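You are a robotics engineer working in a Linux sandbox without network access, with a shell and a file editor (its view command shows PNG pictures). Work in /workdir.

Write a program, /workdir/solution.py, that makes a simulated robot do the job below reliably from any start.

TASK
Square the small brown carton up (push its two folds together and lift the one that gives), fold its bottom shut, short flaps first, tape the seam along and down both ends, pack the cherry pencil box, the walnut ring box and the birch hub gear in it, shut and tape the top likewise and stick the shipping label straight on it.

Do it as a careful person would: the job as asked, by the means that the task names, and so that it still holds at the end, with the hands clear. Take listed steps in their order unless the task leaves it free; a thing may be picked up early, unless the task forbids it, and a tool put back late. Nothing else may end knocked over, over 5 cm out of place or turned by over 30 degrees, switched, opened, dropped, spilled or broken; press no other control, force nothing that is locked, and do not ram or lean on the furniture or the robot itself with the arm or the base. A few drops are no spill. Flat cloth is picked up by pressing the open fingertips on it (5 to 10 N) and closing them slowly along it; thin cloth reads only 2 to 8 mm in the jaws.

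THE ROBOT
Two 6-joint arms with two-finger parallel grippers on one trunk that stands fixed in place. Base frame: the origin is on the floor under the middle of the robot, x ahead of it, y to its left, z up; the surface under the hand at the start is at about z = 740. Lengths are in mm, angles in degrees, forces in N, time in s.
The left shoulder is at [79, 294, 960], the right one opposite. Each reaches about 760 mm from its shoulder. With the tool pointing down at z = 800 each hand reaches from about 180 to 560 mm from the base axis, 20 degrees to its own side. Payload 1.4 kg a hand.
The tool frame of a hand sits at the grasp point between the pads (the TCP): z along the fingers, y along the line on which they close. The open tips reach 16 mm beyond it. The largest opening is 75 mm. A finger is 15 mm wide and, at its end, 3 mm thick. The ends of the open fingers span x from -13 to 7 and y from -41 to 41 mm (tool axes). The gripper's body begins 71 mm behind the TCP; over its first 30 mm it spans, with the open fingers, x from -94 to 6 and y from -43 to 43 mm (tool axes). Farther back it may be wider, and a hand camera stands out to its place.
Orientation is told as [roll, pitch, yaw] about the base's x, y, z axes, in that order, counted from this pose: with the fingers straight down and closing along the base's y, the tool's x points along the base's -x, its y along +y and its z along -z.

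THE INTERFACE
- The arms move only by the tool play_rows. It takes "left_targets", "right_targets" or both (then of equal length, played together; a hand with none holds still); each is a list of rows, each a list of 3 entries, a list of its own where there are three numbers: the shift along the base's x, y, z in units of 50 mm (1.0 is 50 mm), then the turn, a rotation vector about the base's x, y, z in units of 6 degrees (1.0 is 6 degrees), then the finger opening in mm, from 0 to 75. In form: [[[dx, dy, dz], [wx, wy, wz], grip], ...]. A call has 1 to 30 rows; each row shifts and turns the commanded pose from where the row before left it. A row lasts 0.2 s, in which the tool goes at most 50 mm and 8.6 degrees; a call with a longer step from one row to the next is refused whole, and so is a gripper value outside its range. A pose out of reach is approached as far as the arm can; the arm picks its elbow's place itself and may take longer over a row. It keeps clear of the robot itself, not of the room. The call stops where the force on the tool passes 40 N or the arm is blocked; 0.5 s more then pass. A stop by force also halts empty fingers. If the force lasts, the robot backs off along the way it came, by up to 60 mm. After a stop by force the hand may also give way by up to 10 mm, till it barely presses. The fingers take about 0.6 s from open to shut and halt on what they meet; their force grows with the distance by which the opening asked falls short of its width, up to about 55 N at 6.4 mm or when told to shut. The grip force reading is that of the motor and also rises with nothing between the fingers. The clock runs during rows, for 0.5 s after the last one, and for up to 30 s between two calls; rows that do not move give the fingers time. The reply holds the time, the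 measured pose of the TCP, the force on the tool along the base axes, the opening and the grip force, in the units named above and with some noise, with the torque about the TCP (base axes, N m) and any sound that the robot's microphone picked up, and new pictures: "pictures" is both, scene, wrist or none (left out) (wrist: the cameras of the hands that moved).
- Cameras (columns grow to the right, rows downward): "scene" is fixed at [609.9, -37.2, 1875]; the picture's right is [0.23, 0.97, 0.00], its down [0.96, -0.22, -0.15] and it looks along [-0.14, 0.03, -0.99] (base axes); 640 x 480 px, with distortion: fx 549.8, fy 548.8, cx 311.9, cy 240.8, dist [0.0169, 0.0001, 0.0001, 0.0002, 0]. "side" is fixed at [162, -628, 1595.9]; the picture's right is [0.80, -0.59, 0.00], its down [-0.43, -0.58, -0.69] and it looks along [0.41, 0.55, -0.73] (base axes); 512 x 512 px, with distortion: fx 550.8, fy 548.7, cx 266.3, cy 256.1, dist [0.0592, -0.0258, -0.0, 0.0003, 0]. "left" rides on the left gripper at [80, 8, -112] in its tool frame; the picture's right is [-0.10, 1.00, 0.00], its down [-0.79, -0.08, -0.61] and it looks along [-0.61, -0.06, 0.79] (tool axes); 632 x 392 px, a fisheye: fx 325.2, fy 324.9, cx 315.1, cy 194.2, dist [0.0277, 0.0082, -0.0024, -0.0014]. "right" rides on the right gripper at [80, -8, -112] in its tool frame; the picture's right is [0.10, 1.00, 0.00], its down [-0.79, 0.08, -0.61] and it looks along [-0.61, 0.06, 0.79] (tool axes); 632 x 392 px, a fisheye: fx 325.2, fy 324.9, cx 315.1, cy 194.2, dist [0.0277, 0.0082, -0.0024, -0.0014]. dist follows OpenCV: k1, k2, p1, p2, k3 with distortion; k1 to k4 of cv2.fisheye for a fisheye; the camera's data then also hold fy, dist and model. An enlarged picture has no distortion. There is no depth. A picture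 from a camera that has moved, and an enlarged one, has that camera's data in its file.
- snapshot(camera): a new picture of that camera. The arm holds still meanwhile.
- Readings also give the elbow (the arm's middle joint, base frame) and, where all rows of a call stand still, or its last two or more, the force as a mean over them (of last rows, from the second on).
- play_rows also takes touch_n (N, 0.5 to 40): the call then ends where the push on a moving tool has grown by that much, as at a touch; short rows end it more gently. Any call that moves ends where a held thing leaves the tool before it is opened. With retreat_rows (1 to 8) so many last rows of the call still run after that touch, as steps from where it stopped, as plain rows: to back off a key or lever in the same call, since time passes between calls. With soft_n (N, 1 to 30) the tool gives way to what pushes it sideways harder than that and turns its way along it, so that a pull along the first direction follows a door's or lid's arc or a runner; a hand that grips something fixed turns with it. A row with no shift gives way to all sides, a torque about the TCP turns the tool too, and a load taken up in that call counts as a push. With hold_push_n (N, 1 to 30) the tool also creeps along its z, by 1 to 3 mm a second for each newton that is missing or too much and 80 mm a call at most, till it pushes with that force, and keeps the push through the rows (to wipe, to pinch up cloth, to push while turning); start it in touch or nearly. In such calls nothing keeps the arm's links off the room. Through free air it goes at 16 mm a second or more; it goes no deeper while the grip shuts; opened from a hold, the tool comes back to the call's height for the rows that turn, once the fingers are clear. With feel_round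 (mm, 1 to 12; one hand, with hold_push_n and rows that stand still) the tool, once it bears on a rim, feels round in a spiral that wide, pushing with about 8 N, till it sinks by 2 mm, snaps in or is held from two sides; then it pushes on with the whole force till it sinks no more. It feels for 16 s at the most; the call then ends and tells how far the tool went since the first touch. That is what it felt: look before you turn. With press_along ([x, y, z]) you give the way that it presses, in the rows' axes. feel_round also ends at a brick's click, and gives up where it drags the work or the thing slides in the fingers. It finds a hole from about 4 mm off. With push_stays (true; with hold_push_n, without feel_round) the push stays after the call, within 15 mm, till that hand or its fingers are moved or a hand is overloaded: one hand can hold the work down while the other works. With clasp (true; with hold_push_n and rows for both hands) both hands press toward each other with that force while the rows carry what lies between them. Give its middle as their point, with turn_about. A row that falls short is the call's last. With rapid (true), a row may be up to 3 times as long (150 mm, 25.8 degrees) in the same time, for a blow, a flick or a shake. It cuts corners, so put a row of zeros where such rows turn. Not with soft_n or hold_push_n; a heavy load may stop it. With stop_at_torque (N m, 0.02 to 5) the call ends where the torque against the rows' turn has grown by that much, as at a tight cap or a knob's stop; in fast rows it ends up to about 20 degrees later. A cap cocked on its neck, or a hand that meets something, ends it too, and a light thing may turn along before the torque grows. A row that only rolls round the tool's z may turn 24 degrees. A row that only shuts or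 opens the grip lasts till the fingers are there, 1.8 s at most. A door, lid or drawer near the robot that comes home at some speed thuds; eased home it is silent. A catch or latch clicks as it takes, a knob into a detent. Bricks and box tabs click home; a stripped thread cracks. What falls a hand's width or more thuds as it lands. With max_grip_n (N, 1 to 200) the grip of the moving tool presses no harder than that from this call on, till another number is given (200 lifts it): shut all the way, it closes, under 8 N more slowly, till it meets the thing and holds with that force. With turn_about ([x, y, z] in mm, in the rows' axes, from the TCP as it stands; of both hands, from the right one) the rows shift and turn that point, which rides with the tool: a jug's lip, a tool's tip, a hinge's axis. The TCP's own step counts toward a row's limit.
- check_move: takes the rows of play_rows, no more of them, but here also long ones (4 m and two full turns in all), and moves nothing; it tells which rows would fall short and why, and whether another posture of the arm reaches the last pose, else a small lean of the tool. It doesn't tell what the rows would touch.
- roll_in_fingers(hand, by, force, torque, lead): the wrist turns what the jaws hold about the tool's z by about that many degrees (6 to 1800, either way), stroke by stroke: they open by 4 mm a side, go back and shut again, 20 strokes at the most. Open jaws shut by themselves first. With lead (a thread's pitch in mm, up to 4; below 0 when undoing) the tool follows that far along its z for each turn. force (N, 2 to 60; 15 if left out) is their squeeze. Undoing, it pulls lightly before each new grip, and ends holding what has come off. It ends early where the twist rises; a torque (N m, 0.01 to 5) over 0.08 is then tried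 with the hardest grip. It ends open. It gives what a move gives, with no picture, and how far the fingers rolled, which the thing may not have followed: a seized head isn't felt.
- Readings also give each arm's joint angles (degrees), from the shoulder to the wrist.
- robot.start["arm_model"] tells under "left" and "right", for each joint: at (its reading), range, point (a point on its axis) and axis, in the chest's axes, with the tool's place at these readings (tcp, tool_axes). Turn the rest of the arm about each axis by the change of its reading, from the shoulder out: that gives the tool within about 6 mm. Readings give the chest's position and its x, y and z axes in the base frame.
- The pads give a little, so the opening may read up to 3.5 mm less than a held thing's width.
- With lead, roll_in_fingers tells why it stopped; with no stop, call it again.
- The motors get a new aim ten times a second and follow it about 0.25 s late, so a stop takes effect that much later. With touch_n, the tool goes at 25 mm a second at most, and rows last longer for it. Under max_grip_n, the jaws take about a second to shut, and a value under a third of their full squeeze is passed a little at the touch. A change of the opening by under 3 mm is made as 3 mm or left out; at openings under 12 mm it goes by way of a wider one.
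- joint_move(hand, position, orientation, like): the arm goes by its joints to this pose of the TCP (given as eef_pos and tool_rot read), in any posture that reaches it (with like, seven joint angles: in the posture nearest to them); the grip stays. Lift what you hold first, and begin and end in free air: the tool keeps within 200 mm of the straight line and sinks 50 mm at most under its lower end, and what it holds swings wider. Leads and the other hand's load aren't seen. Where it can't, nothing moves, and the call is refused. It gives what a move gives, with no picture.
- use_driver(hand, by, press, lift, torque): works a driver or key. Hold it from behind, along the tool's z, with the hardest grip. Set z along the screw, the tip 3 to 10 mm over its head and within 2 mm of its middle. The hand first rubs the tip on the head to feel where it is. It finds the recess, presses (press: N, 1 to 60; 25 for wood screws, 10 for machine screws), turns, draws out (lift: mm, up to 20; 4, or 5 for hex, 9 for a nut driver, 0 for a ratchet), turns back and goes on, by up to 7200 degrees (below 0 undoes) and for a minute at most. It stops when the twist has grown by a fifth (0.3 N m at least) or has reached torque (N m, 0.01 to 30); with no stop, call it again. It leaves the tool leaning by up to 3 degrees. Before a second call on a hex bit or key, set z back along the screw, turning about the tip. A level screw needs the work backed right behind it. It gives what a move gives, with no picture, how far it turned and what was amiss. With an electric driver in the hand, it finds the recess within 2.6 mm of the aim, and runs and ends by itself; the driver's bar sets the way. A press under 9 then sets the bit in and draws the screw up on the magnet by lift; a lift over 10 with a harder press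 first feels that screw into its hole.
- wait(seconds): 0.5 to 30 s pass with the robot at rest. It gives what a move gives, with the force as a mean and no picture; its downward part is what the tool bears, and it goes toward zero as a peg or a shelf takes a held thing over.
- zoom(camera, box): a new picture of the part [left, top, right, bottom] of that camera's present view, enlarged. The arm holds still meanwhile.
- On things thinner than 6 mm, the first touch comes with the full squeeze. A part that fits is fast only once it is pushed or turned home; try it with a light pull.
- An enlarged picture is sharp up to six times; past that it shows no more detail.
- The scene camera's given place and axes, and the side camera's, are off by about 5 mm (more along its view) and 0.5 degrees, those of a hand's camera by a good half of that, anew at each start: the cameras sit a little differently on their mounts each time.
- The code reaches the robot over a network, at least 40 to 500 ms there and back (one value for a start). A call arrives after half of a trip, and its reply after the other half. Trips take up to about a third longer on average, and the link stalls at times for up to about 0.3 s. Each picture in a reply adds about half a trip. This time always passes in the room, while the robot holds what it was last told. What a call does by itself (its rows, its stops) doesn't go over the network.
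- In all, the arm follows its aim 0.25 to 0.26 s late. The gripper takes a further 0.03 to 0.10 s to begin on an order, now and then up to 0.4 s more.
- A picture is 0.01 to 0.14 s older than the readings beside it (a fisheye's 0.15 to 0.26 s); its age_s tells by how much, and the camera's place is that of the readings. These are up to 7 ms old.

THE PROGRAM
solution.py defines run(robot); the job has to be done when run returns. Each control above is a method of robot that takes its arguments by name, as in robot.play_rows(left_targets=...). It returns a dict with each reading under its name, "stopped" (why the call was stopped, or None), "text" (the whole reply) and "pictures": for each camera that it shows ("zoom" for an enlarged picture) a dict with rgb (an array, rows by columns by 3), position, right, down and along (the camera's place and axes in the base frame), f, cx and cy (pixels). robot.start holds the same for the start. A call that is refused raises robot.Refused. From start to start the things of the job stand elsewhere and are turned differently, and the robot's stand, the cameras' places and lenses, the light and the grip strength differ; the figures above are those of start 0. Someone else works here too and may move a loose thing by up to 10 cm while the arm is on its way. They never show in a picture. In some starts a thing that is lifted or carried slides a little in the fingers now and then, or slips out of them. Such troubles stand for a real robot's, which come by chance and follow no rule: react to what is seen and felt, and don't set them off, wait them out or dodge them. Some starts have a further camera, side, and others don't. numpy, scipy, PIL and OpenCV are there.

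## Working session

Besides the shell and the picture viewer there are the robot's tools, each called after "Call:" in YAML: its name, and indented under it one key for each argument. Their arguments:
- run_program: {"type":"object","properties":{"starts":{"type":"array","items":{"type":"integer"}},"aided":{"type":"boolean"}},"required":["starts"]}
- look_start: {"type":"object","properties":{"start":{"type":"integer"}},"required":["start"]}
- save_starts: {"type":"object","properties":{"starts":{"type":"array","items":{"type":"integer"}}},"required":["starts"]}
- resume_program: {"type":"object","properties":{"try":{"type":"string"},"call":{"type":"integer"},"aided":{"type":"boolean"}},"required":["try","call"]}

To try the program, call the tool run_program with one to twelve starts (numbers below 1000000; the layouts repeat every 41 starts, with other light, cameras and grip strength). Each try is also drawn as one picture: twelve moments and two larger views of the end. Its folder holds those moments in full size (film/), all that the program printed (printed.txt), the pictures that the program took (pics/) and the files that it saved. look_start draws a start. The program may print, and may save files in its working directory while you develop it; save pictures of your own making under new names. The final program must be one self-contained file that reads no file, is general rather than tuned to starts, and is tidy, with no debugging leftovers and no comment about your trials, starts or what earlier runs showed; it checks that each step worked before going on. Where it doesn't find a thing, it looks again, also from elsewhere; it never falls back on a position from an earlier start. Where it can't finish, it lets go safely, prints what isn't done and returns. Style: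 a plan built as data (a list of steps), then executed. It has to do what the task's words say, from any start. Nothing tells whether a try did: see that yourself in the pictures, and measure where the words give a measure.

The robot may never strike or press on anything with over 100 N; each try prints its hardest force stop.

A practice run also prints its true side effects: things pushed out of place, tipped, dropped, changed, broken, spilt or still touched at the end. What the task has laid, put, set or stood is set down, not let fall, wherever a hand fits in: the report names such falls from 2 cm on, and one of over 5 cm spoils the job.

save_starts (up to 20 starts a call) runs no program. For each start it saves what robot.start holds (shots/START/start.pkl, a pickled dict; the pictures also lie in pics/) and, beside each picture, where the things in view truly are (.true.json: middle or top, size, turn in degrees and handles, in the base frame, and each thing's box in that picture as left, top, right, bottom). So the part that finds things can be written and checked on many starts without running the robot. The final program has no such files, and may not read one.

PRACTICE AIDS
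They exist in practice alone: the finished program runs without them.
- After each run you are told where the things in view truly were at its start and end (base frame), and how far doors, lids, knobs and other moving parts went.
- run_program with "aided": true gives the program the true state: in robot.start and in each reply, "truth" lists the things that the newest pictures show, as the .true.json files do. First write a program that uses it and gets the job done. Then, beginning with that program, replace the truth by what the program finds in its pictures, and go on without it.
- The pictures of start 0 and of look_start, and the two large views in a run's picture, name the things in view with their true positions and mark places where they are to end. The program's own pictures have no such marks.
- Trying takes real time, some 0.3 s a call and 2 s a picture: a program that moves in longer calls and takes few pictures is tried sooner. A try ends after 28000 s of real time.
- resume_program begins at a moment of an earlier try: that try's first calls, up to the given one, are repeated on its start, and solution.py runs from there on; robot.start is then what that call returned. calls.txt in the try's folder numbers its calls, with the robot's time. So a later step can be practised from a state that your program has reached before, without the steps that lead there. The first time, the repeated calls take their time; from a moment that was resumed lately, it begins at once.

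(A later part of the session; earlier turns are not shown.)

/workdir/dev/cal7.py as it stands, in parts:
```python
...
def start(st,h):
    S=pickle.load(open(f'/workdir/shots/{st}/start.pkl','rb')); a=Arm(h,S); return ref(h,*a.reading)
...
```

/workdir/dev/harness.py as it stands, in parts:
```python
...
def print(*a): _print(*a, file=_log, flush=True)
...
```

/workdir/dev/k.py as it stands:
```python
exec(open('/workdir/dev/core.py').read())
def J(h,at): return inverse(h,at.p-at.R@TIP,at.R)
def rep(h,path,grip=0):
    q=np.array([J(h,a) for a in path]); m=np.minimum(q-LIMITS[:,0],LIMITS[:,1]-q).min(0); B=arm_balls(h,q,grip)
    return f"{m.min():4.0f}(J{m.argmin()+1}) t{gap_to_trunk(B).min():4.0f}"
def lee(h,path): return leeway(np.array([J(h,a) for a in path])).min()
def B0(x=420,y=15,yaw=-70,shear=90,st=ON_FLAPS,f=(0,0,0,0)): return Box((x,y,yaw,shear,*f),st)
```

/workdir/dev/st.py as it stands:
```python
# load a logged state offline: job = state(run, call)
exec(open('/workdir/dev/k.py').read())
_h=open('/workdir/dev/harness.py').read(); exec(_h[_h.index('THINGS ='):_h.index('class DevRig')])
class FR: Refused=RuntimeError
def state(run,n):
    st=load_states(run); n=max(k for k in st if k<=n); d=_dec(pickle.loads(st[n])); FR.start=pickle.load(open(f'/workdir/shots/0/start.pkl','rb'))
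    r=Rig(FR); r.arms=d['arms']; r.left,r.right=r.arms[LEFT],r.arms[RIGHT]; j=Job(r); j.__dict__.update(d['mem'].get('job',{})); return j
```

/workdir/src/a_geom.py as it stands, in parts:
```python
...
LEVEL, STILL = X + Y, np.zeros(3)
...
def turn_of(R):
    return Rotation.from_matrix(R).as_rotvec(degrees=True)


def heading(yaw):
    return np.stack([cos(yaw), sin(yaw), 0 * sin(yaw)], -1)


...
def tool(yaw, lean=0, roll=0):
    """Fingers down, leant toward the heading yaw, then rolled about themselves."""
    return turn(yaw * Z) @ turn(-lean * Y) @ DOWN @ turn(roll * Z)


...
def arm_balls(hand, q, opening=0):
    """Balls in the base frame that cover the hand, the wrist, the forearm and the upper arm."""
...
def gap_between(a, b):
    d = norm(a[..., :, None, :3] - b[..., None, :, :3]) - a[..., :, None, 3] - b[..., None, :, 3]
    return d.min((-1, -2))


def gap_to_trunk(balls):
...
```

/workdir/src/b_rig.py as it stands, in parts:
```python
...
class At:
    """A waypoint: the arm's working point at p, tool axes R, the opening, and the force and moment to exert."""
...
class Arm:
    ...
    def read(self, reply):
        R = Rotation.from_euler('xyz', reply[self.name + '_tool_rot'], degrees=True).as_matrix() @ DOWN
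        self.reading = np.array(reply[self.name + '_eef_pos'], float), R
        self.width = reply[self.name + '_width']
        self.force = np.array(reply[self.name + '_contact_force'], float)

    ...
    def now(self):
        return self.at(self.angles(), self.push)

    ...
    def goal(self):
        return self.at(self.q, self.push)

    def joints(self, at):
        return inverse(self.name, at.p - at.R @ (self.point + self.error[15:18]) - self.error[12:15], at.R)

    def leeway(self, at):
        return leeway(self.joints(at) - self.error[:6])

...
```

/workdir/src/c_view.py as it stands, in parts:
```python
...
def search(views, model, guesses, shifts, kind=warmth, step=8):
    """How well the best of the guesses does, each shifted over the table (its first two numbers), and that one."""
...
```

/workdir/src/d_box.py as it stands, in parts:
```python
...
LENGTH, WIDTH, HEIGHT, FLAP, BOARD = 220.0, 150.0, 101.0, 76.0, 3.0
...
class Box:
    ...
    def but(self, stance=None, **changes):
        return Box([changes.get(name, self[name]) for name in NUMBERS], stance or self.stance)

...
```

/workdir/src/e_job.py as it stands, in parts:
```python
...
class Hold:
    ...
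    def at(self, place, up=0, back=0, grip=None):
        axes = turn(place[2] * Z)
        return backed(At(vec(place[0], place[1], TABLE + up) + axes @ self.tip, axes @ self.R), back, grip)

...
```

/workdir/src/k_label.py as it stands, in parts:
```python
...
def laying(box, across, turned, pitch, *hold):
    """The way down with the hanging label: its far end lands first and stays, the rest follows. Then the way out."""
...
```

View /workdir/dev/t.png

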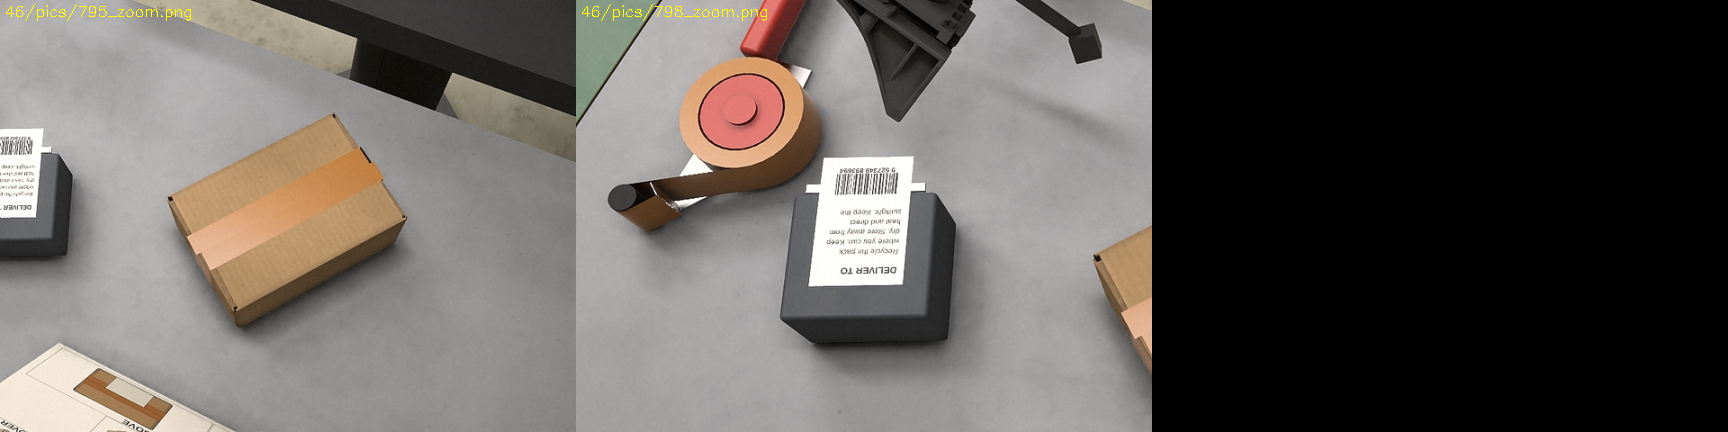

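```bash
cd /workdir; cat > dev/lb3.py <<'E'
exec(open('/workdir/dev/st.py').read())
import re
for s in sys.argv[2:]:
    run=f'{sys.argv[1]}_start{s}'; L=open(f'runs/{run}/log.txt').read()
    a0=int(re.search(r'== \[(\d+)\] \d+ lay the label',L)[1]); m=re.search(r'== \[(\d+)\] \d+ press the label',L); b0=int(m[1]) if m else a0+20
    j=state(run,b0); box=j.box; se=j.setting; yaw=box.yaw+se[1]; A=np.c_[heading(yaw),heading(yaw+90),Z]; c=box.at(0,se[0],BOARD/2)
    print(s,se)
    for k in range(b0-7,b0+1):
        j=state(run,k); a=j.right
        print('   ',k,'now',(a.now.p-c)@A,'goal',(a.goal.p-c)@A,'F',a.force@A,'w',a.width,a.grip,'er',turn_of(a.now.R@a.goal.R.T)@A)
    print('\n'.join(l[:200] for l in L[m.start():].splitlines()[1:9])) if m else 0
E
python3 dev/lb3.py 097 44 51 55 61 69 72 77
```

```text
44 (-35, 0, 30, 10, -1)
    794 now [-16.2  -2.7  80.6] goal [-16.1   0.   83.2] F [ 0.3 -4.9 -0.7] w 0.3 0 er [-0.1 -0.1 -0.2]
    795 now [-16.3   0.3  83.1] goal [-16.1   0.   83.2] F [ 0.7 -5.2 -0.3] w 0.3 0 er [ 0.4  0.1 -0.2]
    796 now [-16.3   0.2  83.1] goal [-16.1   0.   83.2] F [ 1.5 -5.   0.8] w 0.3 0 er [ 0.4  0.2 -0.2]
    797 now [-38.8   0.2  13.6] goal [-42.6   0.    8.5] F [ 0.3 -0.1  3.1] w 0.3 0 er [ 0.3 -0.9 -0.3]
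    798 now [-40.1  -0.7  10.7] goal [-42.6   0.   11.5] F [ 1.2 -0.8 -1.5] w 10.4 10 er [-0.  -0.2 -0.3]
    799 now [-73.9   2.   11.2] goal [-75.   -0.   12.5] F [ 3.4 -4.4  1.2] w 10.4 10 er [ 0.5  0.3 -0.2]
    800 now [-89.6   1.1  68.4] goal [-90.  -0.  70.] F [-0.2  0.1 -3.3] w 10.4 10 er [ 0.6  0.2 -0.4]
    801 now [ 111.8 -264.7  218.5] goal [ 113.9 -261.7  217.6] F [-1.1  0.8 -3.1] w 10.4 10 er [ 0.1  0.  -0.6]
[807] dab t=1448.7
    r p=[370.6 -61.2 851.1] e=[-4 -2.8 5.4] er=[-0.3 0.1 -0.1] F=[-2.5 -1.7 13.8] w=14.2 q=[ 36  21 110  24  84 -12]
    C [477.0, 10.0, 792.0] yaw -40.0 tilt 90 bbf=90 fbf=90 lbf=90 rbf=90 btf=90 ftf=90 ltf=91 rtf=90 bw=92 lw=88
[812] dab t=1455.4
    r p=[400.6 -86.1 850.8] e=[-2.9 -3 5.1] er=[-0.3 0 -0.1] F=[-0.8 -0.7 12.9] w=14.2 q=[ 30  23 107  26  82 -18]
    C [477.0, 10.0, 792.0] yaw -40.0 tilt 90 bbf=90 lbf=90 rbf=90 btf=90 ftf=90 ltf=91 rtf=90 bw=92 lw=88 rw=88
[817] dab t=1462.2
    r p=[428.8 -110.2 850.2] e=[-3.7 -2.4 4.5] er=[-0.4 0.4 -0.3] F=[-0.5 1 16] w=14.2 q=[ 25  26 102  28  80 -22]
51 (-35, 0, 30, 10, -1)
    782 now [-15.7  -1.7  80.6] goal [-16.1  -0.   83.2] F [-2.6  2.9 -0.5] w 0.0 0 er [-0.  -0.1 -0.4]
    783 now [-16.   -0.5  80.9] goal [-16.1  -0.   83.2] F [-0.4 -0.  -2. ] w 0.0 0 er [ 0.  -0.  -0.2]
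    784 now [-15.8  -0.4  81.3] goal [-16.1  -0.   83.2] F [-1.6  2.3 -2. ] w 0.0 0 er [-0.2 -0.2 -0.1]
    785 now [-39.7  -0.3  13.2] goal [-42.6   0.    8.5] F [-0.7 -0.4  3.1] w 0.0 0 er [ 0.1 -0.4 -0.1]
    786 now [-40.3  -0.5  10.5] goal [-42.6  -0.   11.5] F [ 2.9 -1.8 -2.1] w 9.9 10 er [ 0.  -0.1 -0.2]
    787 now [-72.1   0.3   9.7] goal [-75.   -0.   12.5] F [ 4.3 -4.2  0.7] w 9.9 10 er [ 0.5  0.3 -0.2]
    788 now [-88.4   1.   64.9] goal [-90.   0.  70.] F [ 0.8  0.3 -2.7] w 9.9 10 er [ 0.5  0.5 -0.2]
    789 now [ 115.9 -238.4  209.7] goal [ 119.1 -234.9  211.5] F [1.2 2.1 2.5] w 9.9 10 er [-1.1  1.1 -0.4]
[795] dab t=1332.1
    r p=[338.6 -36.9 847.6] e=[-0.7 -0.7 1.9] er=[-0.3 0.1 0] F=[-1.3 -1.9 11.7] w=13.8 q=[ 45  15 117  23  93   6]
    C [452.0, 8.0, 792.0] yaw -51.0 tilt 90 bbf=90 fbf=90 lbf=90 btf=90 ftf=90 ltf=90 rtf=90 bw=88 lw=92 rw=92
[800] dab t=1338.0
    r p=[360.9 -65.2 847.1] e=[-1.6 1.1 1.4] er=[-0.1 0.3 0.1] F=[-0.1 1.1 10.5] w=14.1 q=[ 38  14 118  23  90   1]
    C [452.0, 8.0, 792.0] yaw -51.0 tilt 90 bbf=90 fbf=90 lbf=90 btf=90 ftf=90 ltf=90 rtf=90 bw=88 lw=92 rw=92
[805] dab t=1344.1
    r p=[383.4 -96.7 846.3] e=[-2.2 -0.2 0.6] er=[-0.3 0.6 0.2] F=[-1.3 0.1 10.6] w=14.1 q=[ 32  15 117  23  88  -5]
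55 (-35, 0, 23, 10, -1)
    715 now [-24.2  -2.3 147.5] goal [-25.    0.6 150.5] F [ 1.4 -5.2 -1.3] w 0.3 0 er [-0.7 -0.2 -0.1]
    716 now [-23.9  -0.9  72.6] goal [-23.9  -0.   73.8] F [-0.6  0.8  2.3] w 0.3 0 er [-0.4 -0.1  0.2]
    717 now [-24.   -0.4  72.2] goal [-23.9  -0.   73.8] F [-0.4 -0.   1.9] w 0.3 0 er [-0.2 -0.1  0.2]
    718 now [-39.9  -3.    7.1] goal [-42.8  -0.    5.8] F [ 1.  -1.5  2.9] w 0.3 0 er [-0.1 -0.3 -0.3]
    719 now [-40.3  -2.4   8.2] goal [-42.8  -0.    8.8] F [ 2.4 -2.  -1.1] w 10.3 10 er [-0.3 -0.1 -0.3]
    720 now [-72.6  -2.4   7.7] goal [-75.    0.    9.8] F [ 4.7 -4.2  1.7] w 10.3 10 er [-0.5  0.   0.1]
    721 now [-88.8  -1.7  64.2] goal [-90.  -0.  70.] F [ 0.5  0.5 -2. ] w 10.3 10 er [-0.3  0.1  0.1]
    722 now [ 113.5 -259.7  215.6] goal [ 111.7 -256.3  216.7] F [0.9 2.4 2.9] w 10.3 10 er [-0.8 -0.5 -0.3]
[728] dab t=1137.3
    r p=[380.8 -54.3 851.1] e=[-0.8 -1.2 5.4] er=[0.1 0.1 -0] F=[-0.1 -0.9 15.2] w=14.3 q=[ 37  20 111  24  85 -11]
    C [483.0, 12.0, 792.0] yaw -41.0 tilt 90 bbf=90 fbf=90 lbf=90 rbf=90 btf=90 ftf=90 ltf=90 rtf=90 bw=91 lw=89
[733] dab t=1142.9
    r p=[409.3 -77.8 851] e=[-1 0.2 5.3] er=[0.1 0.2 0.1] F=[0.5 0.8 16] w=14.3 q=[ 31  22 108  26  82 -17]
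    C [483.0, 12.0, 792.0] yaw -41.0 tilt 90 bbf=90 fbf=90 rbf=90 btf=90 ftf=90 ltf=90 rtf=90 bw=91 lw=89 rw=89
[738] dab t=1148.4
    r p=[437 -104.4 850.5] e=[-2.1 -1.6 4.8] er=[-0.1 0.2 0.2] F=[-1.4 -2 14] w=14.3 q=[ 26  25 104  28  80 -22]
61 (35, 180, 30, -40, 1)
    699 now [-16.4  -0.5  79.7] goal [-16.1   0.   83.2] F [2.  0.8 0.8] w 0.2 0 er [0.2 0.1 0. ]
    700 now [-16.8  -0.5  81.8] goal [-16.1   0.   83.2] F [-3.3 -3.7  0.4] w 0.2 0 er [ 0.1  0.1 -0. ]
    701 now [-16.9  -0.5  81.9] goal [-16.1   0.   83.2] F [-3.3 -4.2 -1. ] w 0.2 0 er [ 0.1  0.1 -0. ]
    702 now [-42.4  -4.7  12.4] goal [-42.6   0.    8.5] F [2.2 1.6 0.9] w 0.2 0 er [-0.8  0.1  0.1]
    703 now [-42.2  -2.5  12.3] goal [-42.6   0.   11.5] F [-0.4 -1.7 -1.2] w 10.3 10 er [-0.3  0.4  0.2]
    704 now [-72.4  -2.    9.5] goal [-75.    0.   12.5] F [6.9 4.2 1.4] w 10.3 10 er [ 0.  -0.4  0.3]
    705 now [-89.7  -3.1  64.7] goal [-90.   0.  70.] F [ 7.6  5.2 -0.6] w 10.3 10 er [-0.3  0.1 -0.1]
    706 now [-127.2  313.4  210.2] goal [-128.7  319.3  211. ] F [-1.  -1.7  2.4] w 10.3 10 er [ 0.1 -0.3  1.1]
Could not press the label down: the label is not to be seen.
[729] fit True [490.5 -92.3 -63.7 90.9 89.7 89.4 89.9 88.2] d=[56.8 -40.2 -22.5 -0.1] cnt=[[210, 150], [85, 53], [145, 103]] |s|=1.1 err [-4.4 -0.5 1.5] 0.3
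    C [563.0, -57.0, 792.0] yaw -64.0 tilt 90 bbf=90 rbf=90 btf=90 ftf=90 ltf=92 rtf=90 bw=91 rw=89
[743] dab t=1378.3
    r p=[506.3 -37.5 849.3] e=[0.8 -0.2 3.6] er=[0.1 -0.1 0] F=[0.3 0.3 13] w=14.3 q=[32 42 75 38 92  5]
    C [563.0, -57.0, 792.0] yaw -64.0 tilt 90 bbf=90 fbf=90 lbf=90 rbf=90 btf=90 ftf=90 ltf=92 rtf=90 bw=91 lw=89
[748] dab t=1385.3
    r p=[525.2 -69 850.2] e=[2.6 2.2 4.5] er=[0.2 -0.3 0.1] F=[2.9 1.7 12.6] w=14.3 q=[27 42 76 37 90  0]
69 (-35, 180, 37, -40, 1)
    751 now [ -7.8  -0.4 149.7] goal [ -7.6  -0.2 150.5] F [ 4.   3.4 -1.1] w 0.3 0 er [-0.2  0.3 -0.1]
    752 now [-6.   0.9 90.5] goal [-7.3 -0.  91.6] F [-1.   0.4  1.6] w 0.3 0 er [ 0.2 -0.3 -0.1]
    753 now [-6.6  0.  90.2] goal [-7.3 -0.  91.6] F [-0.8 -0.5  1.7] w 0.3 0 er [-0.1 -0.1 -0.1]
    754 now [-40.8  -0.1  13.4] goal [-42.4  -0.   11. ] F [1.4 1.3 2.9] w 0.3 0 er [-0.5 -0.4 -0.1]
    755 now [-42.6   0.6  12.3] goal [-42.4   0.   14. ] F [ 3.6  1.5 -0.4] w 10.1 10 er [ 0.1  0.  -0. ]
    756 now [-73.9  -0.6  12.8] goal [-75.   0.  15.] F [ 5.9  2.  -0.2] w 10.1 10 er [-0.1  0.4  0.2]
    757 now [-88.5   1.5  60.6] goal [-90.   0.  70.] F [ 5.   2.4 -1.4] w 10.1 10 er [ 0.3 -0.5 -0. ]
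    758 now [-106.8  258.2  215. ] goal [-110.5  258.9  215.3] F [-0.3 -1.4  2.9] w 10.1 10 er [-0.3 -0.4  0.9]
[764] dab t=1205.0
    r p=[421 -125.3 849.1] e=[-1 -1.1 3.4] er=[-0.2 0.1 0] F=[0.5 0.5 15.9] w=14.3 q=[ 21  25 103  36  71 -49]
    C [496.0, -26.0, 792.0] yaw -17.0 tilt 90 bbf=90 fbf=90 lbf=90 rbf=90 btf=90 ftf=90 ltf=90 rtf=90 bw=92 lw=88 rw=88
[769] dab t=1210.5
    r p=[458.4 -135.3 848.8] e=[0.1 -0 3.1] er=[-0.1 0.1 0.1] F=[0.2 -0.8 12.1] w=14.3 q=[ 18  32  93  41  70 -52]
    C [496.0, -26.0, 792.0] yaw -17.0 tilt 90 bbf=90 fbf=90 lbf=90 rbf=90 btf=90 ftf=90 ltf=90 rtf=90 bw=92 lw=88 rw=88
[774] dab t=1216.0
    r p=[492.6 -146.7 848.2] e=[-2 -0.2 2.5] er=[-0 0.5 0.1] F=[-0.5 0.3 13.2] w=14.3 q=[ 15  39  81  46  69 -55]
72 (35, 180, 30, -40, 1)
    772 now [-12.    7.3  82.2] goal [-16.1  -0.   83.2] F [-4.9 -4.  -0.5] w 0.3 0 er [ 2.3 -1.5  0.1]
    773 now [-12.    7.9  82.2] goal [-16.1  -0.   83.2] F [-5.2 -4.8 -0.3] w 0.3 0 er [ 2.3 -1.5  0. ]
    774 now [-10.9   7.1  81.7] goal [-16.1  -0.   83.2] F [ 2.1  2.6 -0.3] w 0.3 0 er [ 2.1 -1.5  0.3]
    775 now [-36.6   7.6  12.9] goal [-42.6   0.    8.5] F [6.  5.9 2.3] w 0.3 0 er [ 1.7 -2.3  0.5]
    776 now [-36.    5.8  11.9] goal [-42.6   0.   11.5] F [-0.9 -0.6 -0.3] w 10.2 10 er [ 2.6 -2.2  0.1]
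    777 now [-69.1   3.7  10.9] goal [-75.   -0.   12.5] F [7.4 3.9 1. ] w 10.2 10 er [ 2.2 -1.3  0.2]
    778 now [-88.6  -0.   64.7] goal [-90.   0.  70.] F [ 7.2  3.3 -0.4] w 10.4 10 er [ 1.6 -0.6  0.3]
    779 now [-120.1  334.7  210.5] goal [-125.4  327.6  212.5] F [-1.  -0.4  2.4] w 10.4 10 er [ 1.4 -2.2  0.2]
Could not press the label down: the label is not to be seen.
[802] fit True [498.2 -92.4 -57.1 91.3 86.1 88.2 82 86.5] d=[65.8 -47.6 -16 0.4] cnt=[[187, 172], [75, 54], [142, 131]] |s|=1.3 err [-6.5 0.5 1.5] -0.1
    C [568.0, -50.0, 792.0] yaw -57.0 tilt 90 bbf=90 rbf=90 btf=90 ftf=90 ltf=90 rtf=90 bw=91 rw=89
Could not press the label down: the label is not to be seen.
[825] fit True [498.2 -92.6 -57 91 85.4 88.3 82.4 89.4] d=[0 -0.2 0 -0.3] cnt=[[196, 177], [106, 95], [164, 154]] |s|=1.5 err [-6.3 0.1 1.5] -0.0
    C [568.0, -50.0, 792.0] yaw -57.0 tilt 90 bbf=90 rbf=90 btf=90 ftf=90 ltf=90 rtf=90 bw=91 rw=89
Could not press the label down: the label is not to be seen.
== GAVE UP
77 (35, 180, 30, -40, 1)
    785 now [-15.9  -1.4 148.9] goal [-15.   -0.4 150.4] F [ 4.4  3.7 -1.5] w 0.3 0 er [-0.2  0.4 -0.2]
    786 now [-14.4   0.4  82.1] goal [-16.1  -0.   83.2] F [-1.9 -0.4  0.9] w 0.3 0 er [ 0.2 -0.  -0.1]
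    787 now [-15.8  -0.8  81.9] goal [-16.1  -0.   83.2] F [-0.8  0.2  2.3] w 0.3 0 er [-0.4  0.4 -0.1]
    788 now [-38.4  -3.6   9.7] goal [-42.6   0.    8.5] F [3.1 2.4 2.5] w 0.3 0 er [-0.2 -0.2  0.2]
    789 now [-37.8  -3.1  12.5] goal [-42.6   0.   11.5] F [ 2.1  0.2 -1.6] w 10.1 10 er [-0.7 -0.3  0.6]
    790 now [-69.1  -2.7  12.1] goal [-75.    0.   12.5] F [ 6.   3.1 -0.3] w 10.1 10 er [-0.  -0.   0.5]
    791 now [-88.   -3.2  69.5] goal [-90.  -0.  70.] F [ 1.7 -0.6 -0.2] w 10.1 10 er [-0.6  0.5  0.1]
    792 now [-131.5  283.8  213.6] goal [-138.   289.6  211.9] F [-0.6 -2.2  2.5] w 10.1 10 er [-0.6 -0.4  1.4]
[806] dab t=1326.7
    r p=[482.5 -53.7 846.1] e=[-1 1.6 0.4] er=[0.1 0.1 0.2] F=[0.7 0 10] w=14.3 q=[30 35 88 33 89 -1]
    C [543.0, -69.0, 792.0] yaw -58.0 tilt 90 bbf=90 fbf=90 lbf=90 rbf=90 btf=90 ftf=90 ltf=90 rtf=90 bw=92 lw=88
[811] dab t=1332.5
    r p=[502.3 -84 846.1] e=[-1.3 3.5 0.4] er=[-0.2 -0.1 0.3] F=[0 1.1 9.4] w=14.3 q=[26 35 87 33 87 -6]
    C [543.0, -69.0, 792.0] yaw -58.0 tilt 90 bbf=90 fbf=90 lbf=90 btf=90 ftf=90 ltf=90 rtf=90 bw=92 lw=88 rw=88
[816] dab t=1338.3
    r p=[522.8 -116.5 845.7] e=[-0.9 3.3 0] er=[-0.2 -0 0.2] F=[0.8 -0.2 8.9] w=14.3 q=[ 21  37  84  34  85 -10]
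```

```bash
cd /workdir; cat dev/all.py; cat dev/st.py; cat src/g_flaps.py
```

```text
# kinematic dry run of the whole plan on all layouts
exec(open('/workdir/dev/k.py').read())
import traceback,time
LAY=pickle.load(open('/workdir/dev/lay.pkl','rb')); P_=print
class FR: Refused=RuntimeError
def forearm_gap(a,b): return np.minimum(gap_between(a[...,:33,:],b[...,33:,:]),gap_between(a[...,30:,:],b))
def edge_balls(blocks): return np.vstack([np.c_[b.points(np.array(list(itertools.product((-1,-.5,0,.5,1),(0,),(-1,0,1))))),np.full(15,1.5)] for b in blocks])
class WRig(Rig):
    def __init__(s): Rig.__init__(s,FR); s.log={}; s.n=0; s.tag=''; s.eyes.touched=lambda *a:0; s.eyes.look=lambda *a,**k:None; s.rows=0; s.heard=type('H',(set,),dict(clear=lambda s:0))({'rip','snap'})
    def rest(s): pass
    def settle(s,*a,**k): pass
    show=seen=dlook=keep=lambda *a,**k: None
    def note(s,k,v): r=s.log.setdefault(s.tag,{}); r[k]=min(r.get(k,999),int(v))
    def play(s,paths,pictures='none',**kw):
        B={}; j=s.job; free=traceback.extract_stack()[-2].name=='glide'; s.rows+=len(next(iter(paths.values())))+3
        for h in HANDS:
            a=s.arms[h]; path=paths.get(h,[a.goal]); q=np.array([a.joints(at) for at in path]); B[h]=b=arm_balls(h,q,path[-1].grip)
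            if h in paths:
                m=np.minimum(q-LIMITS[:,0],LIMITS[:,1]-q).min(0)
                if m.min()<3: s.note(f'{h[0]}J{m.argmin()+1}',m.min())
                if m.min()<-3: raise Fault('reach')
                if (g:=gap_to_trunk(b).min())<12: s.note(h[0]+'trunk',g)
                if a.cargo is not None: b=np.concatenate([b,placed(a.cargo,*forward(h,q)[:2])],-2)
                fr=[f.name for f in traceback.extract_stack()]
                for t,p in [*j.places.items()]+[(None,None)]*(j.table is not None):
                    if t is not None and (t is getattr(j,'last',None) and {'grasp','pick','put'}&set(fr) or t is LABEL and 'take_label' in fr and not free): continue
                    if (g:=min(x.gap(b).min() for x in (t.blocks(p) if t else j.walls())))<10: s.note(h[0]+':'+(t.name[:4] if t else 'wall'),g)
                a.q,a.grip,a.push=q[-1],path[-1].grip,path[-1].push; a.give=0*a.give; a.reading=forward(h,a.q)[:2]; a.width=max(a.grip,2.6)
        if not free and s.tag!='fold_short_flaps' and (g:=forearm_gap(B[LEFT],B[RIGHT]).min())<40: s.note('fore',g)
        if j.box.shear>5:
            for t,p in j.places.items():
                if (g:=min(x.gap(edge_balls(j.box.plates())) for x in t.blocks(p)))<10: s.note('C:'+t.name[:4],g)
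        return {'stopped':None,'text':''}
class WJob(Job):
    def fit_box(s,*a,**k):
        if 'fold_near_flap' in [f.name for f in traceback.extract_stack()] and k.get('near')==7: s.box=s.box.but(near=28)
        return True
    def fit_thing(s,v,t,least=0): s.last=t; return not least
    def seek(s,name,fits,*a):
        if name!='label' or s.label is None: fits([])
    see=where=hung=lambda *a: None
tape_is_up=lambda *a:0; holds_it=lambda *a:True; import os; gun_in_fingers=lambda job,guess,spread: guess+(0,0,0,float(os.environ.get("SLIP",0))*(spread[3]>1))
_put=put
def put(job,hold,place): _put(job,hold,place); job.moves.append(f"{hold.thing.name[:4]}{hold.hand[0].upper()}{np.round(place).astype(int).tolist()}".replace(' ',''))
def dry(s,steps=None):
    global print
    FR.start=pickle.load(open(f'/workdir/shots/{s}/start.pkl','rb')); j=WJob(WRig()); j.rig.job=j; L=LAY[s]; j.table=L['table']; j.box=Box(L['box'],LYING); j.moves=[]
    j.places={t:L[t.name] for t in (PLACARD,GUN,LABEL,*ITEMS)}; print=lambda *a:None; err=''; t=time.time()
    try:
        j.park(*HANDS); j.rig.log={}
        for st in PLAN[2:steps]:
            for a in st.actions: j.rig.tag=getattr(a,'func',a).__name__; a(j)
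    except Fault as e: err=f'FAULT {j.rig.tag}: {e}'
    finally: print=P_
    return f"{s:2d} {j.opening_place.astype(int).tolist()[:2]}{j.spot.astype(int).tolist()} {' '.join(m for k,m in enumerate(j.moves) if m[:4]!='tape' or all(x[:4]!='tape' for x in j.moves[:k]))} | "+' | '.join(k+' '+' '.join(f'{a}={b}' for a,b in v.items()) for k,v in j.rig.log.items())+' '+err
if __name__=='__main__':
    import multiprocessing as mp
    with mp.get_context('fork').Pool(2) as p:
        for r in p.imap(dry,list(map(int,sys.argv[1:])) or range(40)): print(r,flush=True)
# load a logged state offline: job = state(run, call)
exec(open('/workdir/dev/k.py').read())
_h=open('/workdir/dev/harness.py').read(); exec(_h[_h.index('THINGS ='):_h.index('class DevRig')])
class FR: Refused=RuntimeError
def state(run,n):
    st=load_states(run); n=max(k for k in st if k<=n); d=_dec(pickle.loads(st[n])); FR.start=pickle.load(open(f'/workdir/shots/0/start.pkl','rb'))
    r=Rig(FR); r.arms=d['arms']; r.left,r.right=r.arms[LEFT],r.arms[RIGHT]; j=Job(r); j.__dict__.update(d['mem'].get('job',{})); return j

# ----------------------------------------------------------------------------- the flaps

def pinching_short_flap(box, flap, angle=0, force=0):
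    """The right hand's hold on either short flap."""
    hinge, crease, inward = box.crease(flap)
    along = cos(angle) * Z + sin(angle) * inward
    lean = np.interp(box.yaw, (-100, WORK_YAW), (35, 26 - 2.5 * SIDE[flap])) + 6 * (box.stance == UPRIGHT)
    return At(hinge + 6 * crease + 48 * along, aim(tan(lean) * crease - along, -crease), None,
              -force * Z, force / 4 * (0.28 - 0.19 * sin(angle)) * np.cross(Z, inward))


def pinch(job, hand, pose, **spread):
    """Takes a flap between the fingers; pose gives the grasp for the carton as it is found."""
    job.approach(lambda box: {hand: backed(pose(box), 65, 50)}, **spread)
    job.move(15, **{hand: [backed(pose(job.box), 50), pose(job.box)]})
    job.move(rows=4, **{hand: At(grip=0)})
    job.rig.show('pinch', [hand])
    if job.arms[hand].width < 1.2:
        job.move(20, **{hand: [At(grip=40), backed(pose(job.box), 65)]})
        raise Fault('the fingers missed the flap')


def let_go(job, hand, back=85, grip=30):
    job.move(rows=3, **{hand: At(grip=grip, push=STILL)})
    job.move(20, **{hand: backed(job.arms[hand].goal, back)})


def take_short_flap(job, flap):
    """Pinches a short flap and carries the carton by it to its place of work."""
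    job.park(LEFT)
    pinch(job, RIGHT, lambda box: pinching_short_flap(box, flap, box[flap]), shear=3, right=5)
    start, job.box = job.box, job.box.but(x=job.spot[0], y=job.spot[1], yaw=WORK_YAW)
    lift = (start.stance == ON_FLAPS) * 6
    job.move(10, 3, right=[raised(pinching_short_flap(box, flap, -lift), 2 * lift + 1) for box in (start, job.box)])
    job.rig.seen()
    job.move(6, 3, right=pinching_short_flap(job.box, flap))


def off_its_spot(job):
    return (np.abs(job.box.numbers[:3] - (*job.spot, WORK_YAW - 2)) > (20, 22, 7)).any()


def shift_box(job):
    """Brings the open carton to its place of work, unless it is there."""
    if job.box[RIGHT] < 35 and off_its_spot(job):
        take_short_flap(job, RIGHT)
        let_go(job, RIGHT)
        job.find_box(RIGHT, free=[RIGHT], shear=3, right=5)


def crease_short_flap(job, flap):
    """Breaks a short flap's stiff crease by bending it in the fingers."""
    take_short_flap(job, flap)
    job.move(8, 4, right=[pinching_short_flap(job.box, flap, a, force) for a, force in ((8, 2), (20, 4), (36, 4), (51, 4))])
    job.rig.seen()
    job.move(8, 6, right=[pinching_short_flap(job.box, flap, a, force) for a, force in ((40, 2.5), (28, 1), (22, 0))])
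    let_go(job, RIGHT)
    job.box = job.box.but(**{flap: 24})


def on_flap(box, flap, angle, radius, R, force=0, along=0):
    """The shut fingertips on the outside of a flap that is folded by this angle."""
    hinge, crease, inward = box.crease(flap)
    way, outside = sin(angle) * inward + cos(angle) * Z, sin(angle) * Z - cos(angle) * inward
    thick = BOARD / 2 + np.abs(outside @ R) @ vec(7.5, 3, 0)
    return At(hinge + along * crease + radius * way + thick * outside, R, 0, -force * outside)


def on_short_flap(box, hand, angle, force=0, radius=None):
    inward = box.crease(hand)[2]
    if hand == LEFT:
        lean, tilt = np.interp(angle, (0, 60, 90, 120, 150), (25, 35, 35, 28, 15)), np.interp(angle, (0, 45, 120), (20, 12, 4))
        along, camera = 0, -inward
    else:
        lean, tilt = np.interp(angle, (0, 60, 90), (12, 20, 28)), np.interp(angle, (0, 45, 90), (35, 28, 27))
        along, camera = np.interp(angle, (45, 90), (0, 10)), -inward - tan(np.interp(angle, (0, 90), (38, 60))) * box.w
    return on_flap(box, hand, angle, radius or np.interp(angle, (30, 90), (68, 59 + 3 * SIDE[hand])),
                   aim(tan(lean) * inward + tan(tilt) * box.w - Z, camera), force, along)


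def fold_short_flaps(job):
    """Pushes both short flaps in; the left is bent so far that it stays, the right hand keeps the right one down."""
    def pushing(angle, force=0, radius=None):
        return {hand: on_short_flap(job.box, hand, min(angle, end), force, radius)
                for hand, end in ((LEFT, 180), (RIGHT, 92))}

    if job.box[FAR] > 18:
        return
    start = min(job.box[LEFT], job.box[RIGHT])
    job.approach(lambda box: dict(reversed(pushing(start - 25, 0, 125).items())), shear=3, left=5, right=5)
    job.move(15, **together(pushing(start - 28, 0, 72), pushing(start - 12)))
    job.move(8, **together(*(pushing(a, np.interp(a - start, (0, 25), (0.5, 4.2))) for a in np.linspace(start, 92, 6))))
    job.rig.show('92'); job.rig.seen()
    job.move(8, **together(*(pushing(a, 4) for a in (110, 130, 156))))
    job.rig.show('156'); job.rig.seen()
    job.move(10, **together(pushing(130, 3), pushing(110, 2.5), pushing(92, 2.5)))
    job.move(15, left=[on_short_flap(job.box, LEFT, 60), on_short_flap(job.box, LEFT, 25, 0, 130)])
    job.box = job.box.but(left=88, right=90)


def pinching_far_flap(box, angle=0, effort=0):
    """The left hand on the far flap's end, so flat that the near flap's corner passes the gripper."""
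    along, lean = cos(angle) * Z - sin(angle) * box.w, 67 if box.stance == UPRIGHT else 70
    return At(box.crease(FAR)[0] - 91 * box.u + 48 * along, aim(tan(lean) * box.u - along, -along), None,
              -3.5 * effort * Z, effort * (0.37 - 0.16 * sin(angle)) * box.u)


def on_near_flap(box, angle, force=0, radius=None):
    R = aim(tan(np.interp(angle, (0, 90), (33, 40))) * box.w - tan(np.interp(angle, (0, 90), (18, 28))) * box.u - Z, -box.w)
    return on_flap(box, NEAR, angle, radius or np.interp(angle, (0, 30, 90), (61, 56, 57)), R, force, np.interp(angle, (40, 90), (0, 15)))


def on_far_flap(box, angle, force=0, radius=None, grip=26):
    """The left hand's farther finger on the far flap; at the end the nearer one is on the near flap."""
    at = on_flap(box, FAR, angle, radius or np.interp(angle, (40, 90), (66, 62)), aim(tan(38) * box.u - Z, -box.u), force, -30)
    return At(at.p - (grip / 2 + np.interp(angle, (60, 90), (3, 1.5))) * box.w, at.R, grip, at.push)


def against_each_other(box, angle, force):
    """The right hand pushes the near flap and the left, which holds the far one, pushes back."""
    at, hold = on_near_flap(box, angle, force), pinching_far_flap(box, np.interp(angle, (35, 62), (63, 44)), 1)
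    return {RIGHT: at, LEFT: At(hold.p, hold.R, None, hold.push[:3] - at.push[:3] * LEVEL,
                                hold.push[3:] - np.cross(at.p - hold.p, at.push[:3]) * Z / 1000)}


def trap_short_flaps(job):
    """The left hand bends the far flap over the short ones, which frees the right hand."""
    pinch(job, LEFT, lambda box: pinching_far_flap(box, box[FAR]), shear=3, far=4)
    box = job.box
    if box[FAR] < 18:
        job.move(8, 4, left=[pinching_far_flap(box, a, m) for a, m in ((10, 0.4), (20, 0.7), (32, 0.9), (44, 1))])
        job.move(10, right=raised(job.right.goal, 12))
        job.move(right=on_flap(box, RIGHT, 15, 110, on_short_flap(box, RIGHT, 15).R, along=-20))
    job.move(8, 4, left=pinching_far_flap(box, 63, 1))
    job.rig.show('far'); job.rig.seen()
    job.box = box.but(far=62, right=88)
    if off_its_spot(job):
        job.box = job.box.but(x=job.spot[0], y=job.spot[1], yaw=WORK_YAW - 2)
        job.move(8, 3, left=pinching_far_flap(job.box, 63, 0.7))
        job.move(rows=2, left=pinching_far_flap(job.box, 63, 1))


def fold_near_flap(job):
    """Pushes ever harder until both the picture and the fingertips tell that the crease has given, then on until shut."""
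    start = max(job.box[NEAR], 0)
    job.go(right=on_near_flap(job.box, start - 20, 0, 125))
    box = job.find_box(RIGHT, x=6, y=6, yaw=3, shear=3, near=4, far=6)
    job.move(15, right=on_near_flap(box, start - 14, 0, 66))
    job.move(8, rows=2, **against_each_other(box, start, 1))
    for force in (8.5, 10, 11.5, 2, 10, 12, 14):
        job.move(4, rows=4, **against_each_other(box, start + min(2 * force, 18), force))
        job.rig.show(f'push {force} skew 0')
        seen = job.find_box(RIGHT, states=[{NEAR: start + a} for a in (0, 15, 30, 45)], x=6, y=6, yaw=3, shear=3, near=7, far=4)
        tip = job.right.now.p - seen.crease(NEAR)[0]
        felt = atan2(tip @ seen.w + 5, tip[2])
        if min(seen[NEAR], felt) > 20:
            break
        if felt > seen[NEAR] + 30:
            raise Fault('the fingers have slid off the near flap')
    else:
        raise Fault('the near flap does not give')
    for angles in np.array_split(np.linspace(min(seen[NEAR], felt) + 5, 93, 7), 2):
        job.move(8, **together(*(against_each_other(box, a, 7) for a in angles)))
        job.rig.show(f'near {angles[-1]}'); job.rig.seen()
        if norm(job.right.now.p - job.right.goal.p) > 25:
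            raise Fault('the near flap is stuck')


def hold_long_flaps(job):
    """The left hand leaves the far flap, pushes it shut from outside and ends with a finger on either long flap."""
    job.move(rows=3, right=At(on_near_flap(job.box, 90).p, push=-15 * Z), left=At(push=job.left.push * 0.7))
    job.move(8, left=pinching_far_flap(job.box, 30, 0.15))
    let_go(job, LEFT, 70)
    job.box = job.box.but(near=90, right=90, left=90, far=30)
    job.go(left=on_far_flap(job.box, 0, 0, 135))
    box = job.find_box(LEFT, states=({}, {NEAR: 15}), shear=2, far=10, near=4)
    if box[NEAR] < 70:
        raise Fault('the near flap is not shut')
    job.move(rows=3, right=At(on_near_flap(box, 90).p, push=-15 * Z))
    job.move(15, left=[on_far_flap(box, box[FAR] - 22, 0, 100), on_far_flap(box, box[FAR] - 16)])
    for angles in np.split(np.linspace(box[FAR], 88, 6), 2):
        job.move(8, left=[on_far_flap(box, a, np.interp(a - box[FAR], (0, 20), (1, 6))) for a in angles])
        job.rig.show(f'far {angles[-1]}'); job.rig.seen()
    job.move(rows=5, left=on_far_flap(box, 90, 19), right=At(push=-4 * Z))
    job.move(15, right=backed(job.right.goal, 60))
    job.box = box.but(far=90)
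    box = job.find_box(RIGHT, states=({}, {NEAR: 45}, {FAR: 45}), shear=2, far=3, near=3)
    job.rig.show('held')
    if min(box[NEAR], box[FAR]) < 75:
        raise Fault('the left hand does not hold both long flaps')
```

```bash
cd /workdir; cat > dev/lb4.py <<'E'
exec(open('/workdir/dev/st.py').read())
import re
def forearm_gap(a,b): return np.minimum(gap_between(a[...,:33,:],b[...,33:,:]),gap_between(a[...,30:,:],b))
j=state('097_start61',702); box0=j.box
for spot in ((432,-55,-39),(402,-75,-44),(442,-35,-35)):
  box=box0.but(x=spot[0],y=spot[1],yaw=spot[2])
  for se in [(-35,0,30,10,-1),(-35,0,23,10,-1),(35,180,30,-40,1),(-35,180,37,-40,1),(35,180,37,-40,1),(35,0,30,10,-1)]:
    path=laying(box,*se); qr=np.array([j.right.joints(a) for a in path[5:]]); br=arm_balls(RIGHT,qr,10)
    out=[]
    for along in (10,30):
      for bear in range(-180,180,20):
        for lean in (0,15,30,45):
          for roll in range(-180,180,30):
            at=At(box.at(0,se[0],1.5)+along*heading(box.yaw+se[1]),tool(bear,lean,roll),0,STILL)
            q=j.left.joints(at); lw=leeway(q)
            if lw<8: continue
            bl=arm_balls(LEFT,q,0); g=gap_between(bl,br).min(); fg=forearm_gap(np.broadcast_to(bl,br.shape),br).min()
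            out.append((int(min(g-15,fg-50,lw-8,gap_to_trunk(bl)-15)),along,bear,lean,roll,int(lw),int(g),int(fg)))
    print(spot,se,'rlee',int(leeway(qr).min()),sorted(out)[-3:])
E
python3 dev/lb4.py
```

```text
(432, -55, -39) (-35, 0, 30, 10, -1) rlee 20 [(-35, 30, -100, 45, -150, 29, 14, 14), (-33, 10, -100, 45, -120, 46, 15, 16), (-27, 10, -100, 45, -150, 30, 22, 22)]
(432, -55, -39) (-35, 0, 23, 10, -1) rlee 14 [(-36, 10, -80, 45, -60, 58, -16, 13), (-34, 10, -100, 45, -150, 30, 15, 15), (-34, 10, -80, 45, -120, 35, 12, 15)]
(432, -55, -39) (35, 180, 30, -40, 1) rlee 10 [(36, 30, -80, 45, -30, 54, 51, 137), (36, 30, -40, 45, 0, 60, 51, 148), (36, 30, -20, 45, 30, 64, 51, 132)]
(432, -55, -39) (-35, 180, 37, -40, 1) rlee 17 [(35, 30, -60, 45, 0, 63, 50, 145), (35, 30, -40, 45, 0, 62, 50, 145), (35, 30, -20, 45, 30, 63, 50, 114)]
(432, -55, -39) (35, 180, 37, -40, 1) rlee 19 [(35, 30, -60, 45, 0, 63, 50, 145), (35, 30, -40, 45, 0, 60, 50, 147), (35, 30, -20, 45, 30, 64, 50, 123)]
(432, -55, -39) (35, 0, 30, 10, -1) rlee 11 [(-64, 10, -80, 45, -120, 44, -14, -14), (-62, 10, -100, 45, -150, 40, -12, -12), (-54, 10, -100, 45, -180, 10, -4, -4)]
(402, -75, -44) (-35, 0, 30, 10, -1) rlee 8 [(-46, 30, -100, 45, -150, 24, 3, 3), (-43, 10, -100, 45, -120, 48, 6, 6), (-42, 10, -100, 45, -150, 25, 7, 7)]
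(402, -75, -44) (-35, 0, 23, 10, -1) rlee 0 [(-36, 10, -80, 45, -30, 62, -16, 13), (-36, 10, -60, 30, -90, 42, 13, 13), (-36, 10, -40, 30, -60, 50, 13, 13)]
(402, -75, -44) (35, 180, 30, -40, 1) rlee 20 [(37, 30, -80, 45, -30, 56, 52, 142), (37, 30, -60, 45, 0, 61, 52, 148), (37, 30, -40, 45, 0, 58, 52, 149)]
(402, -75, -44) (-35, 180, 37, -40, 1) rlee 25 [(36, 30, -40, 45, 0, 60, 51, 143), (36, 30, -40, 45, 30, 60, 51, 137), (37, 30, -60, 45, 0, 60, 52, 147)]
(402, -75, -44) (35, 180, 37, -40, 1) rlee 25 [(36, 30, -40, 45, 0, 58, 51, 146), (36, 30, -40, 45, 30, 58, 51, 139), (37, 30, -60, 45, 0, 61, 52, 148)]
(402, -75, -44) (35, 0, 30, 10, -1) rlee 1 [(-62, 10, -20, 30, 0, 55, -12, -12), (-61, 10, 0, 30, -30, 45, -11, -11), (-60, 10, -40, 30, 30, 60, -20, -10)]
(442, -35, -35) (-35, 0, 30, 10, -1) rlee 27 [(-26, 30, -80, 45, -120, 37, 22, 23), (-24, 10, -80, 45, -120, 38, 8, 25), (-23, 10, -100, 45, -150, 33, 26, 26)]
(442, -35, -35) (-35, 0, 23, 10, -1) rlee 20 [(-23, 10, -100, 45, -150, 33, 26, 26), (-22, 30, -80, 45, -120, 37, 25, 27), (-20, 10, -80, 45, -120, 38, 11, 29)]
(442, -35, -35) (35, 180, 30, -40, 1) rlee -14 [(35, 30, -60, 45, -30, 64, 50, 124), (35, 30, -40, 45, 0, 58, 50, 116), (35, 30, -20, 45, 30, 61, 50, 104)]
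(442, -35, -35) (-35, 180, 37, -40, 1) rlee 7 [(34, 30, -40, 45, -30, 58, 49, 148), (34, 30, -20, 45, 30, 65, 49, 114), (35, 30, -40, 45, 0, 60, 50, 146)]
(442, -35, -35) (35, 180, 37, -40, 1) rlee -9 [(34, 30, -40, 45, -30, 57, 49, 137), (34, 30, -20, 45, 30, 61, 49, 122), (35, 30, -40, 45, 0, 58, 50, 132)]
(442, -35, -35) (35, 0, 30, 10, -1) rlee 17 [(-51, 30, -80, 45, -120, 46, -1, -1), (-50, 10, -80, 45, -120, 47, 0, 0), (-46, 10, -100, 45, -180, 14, 3, 3)]
```

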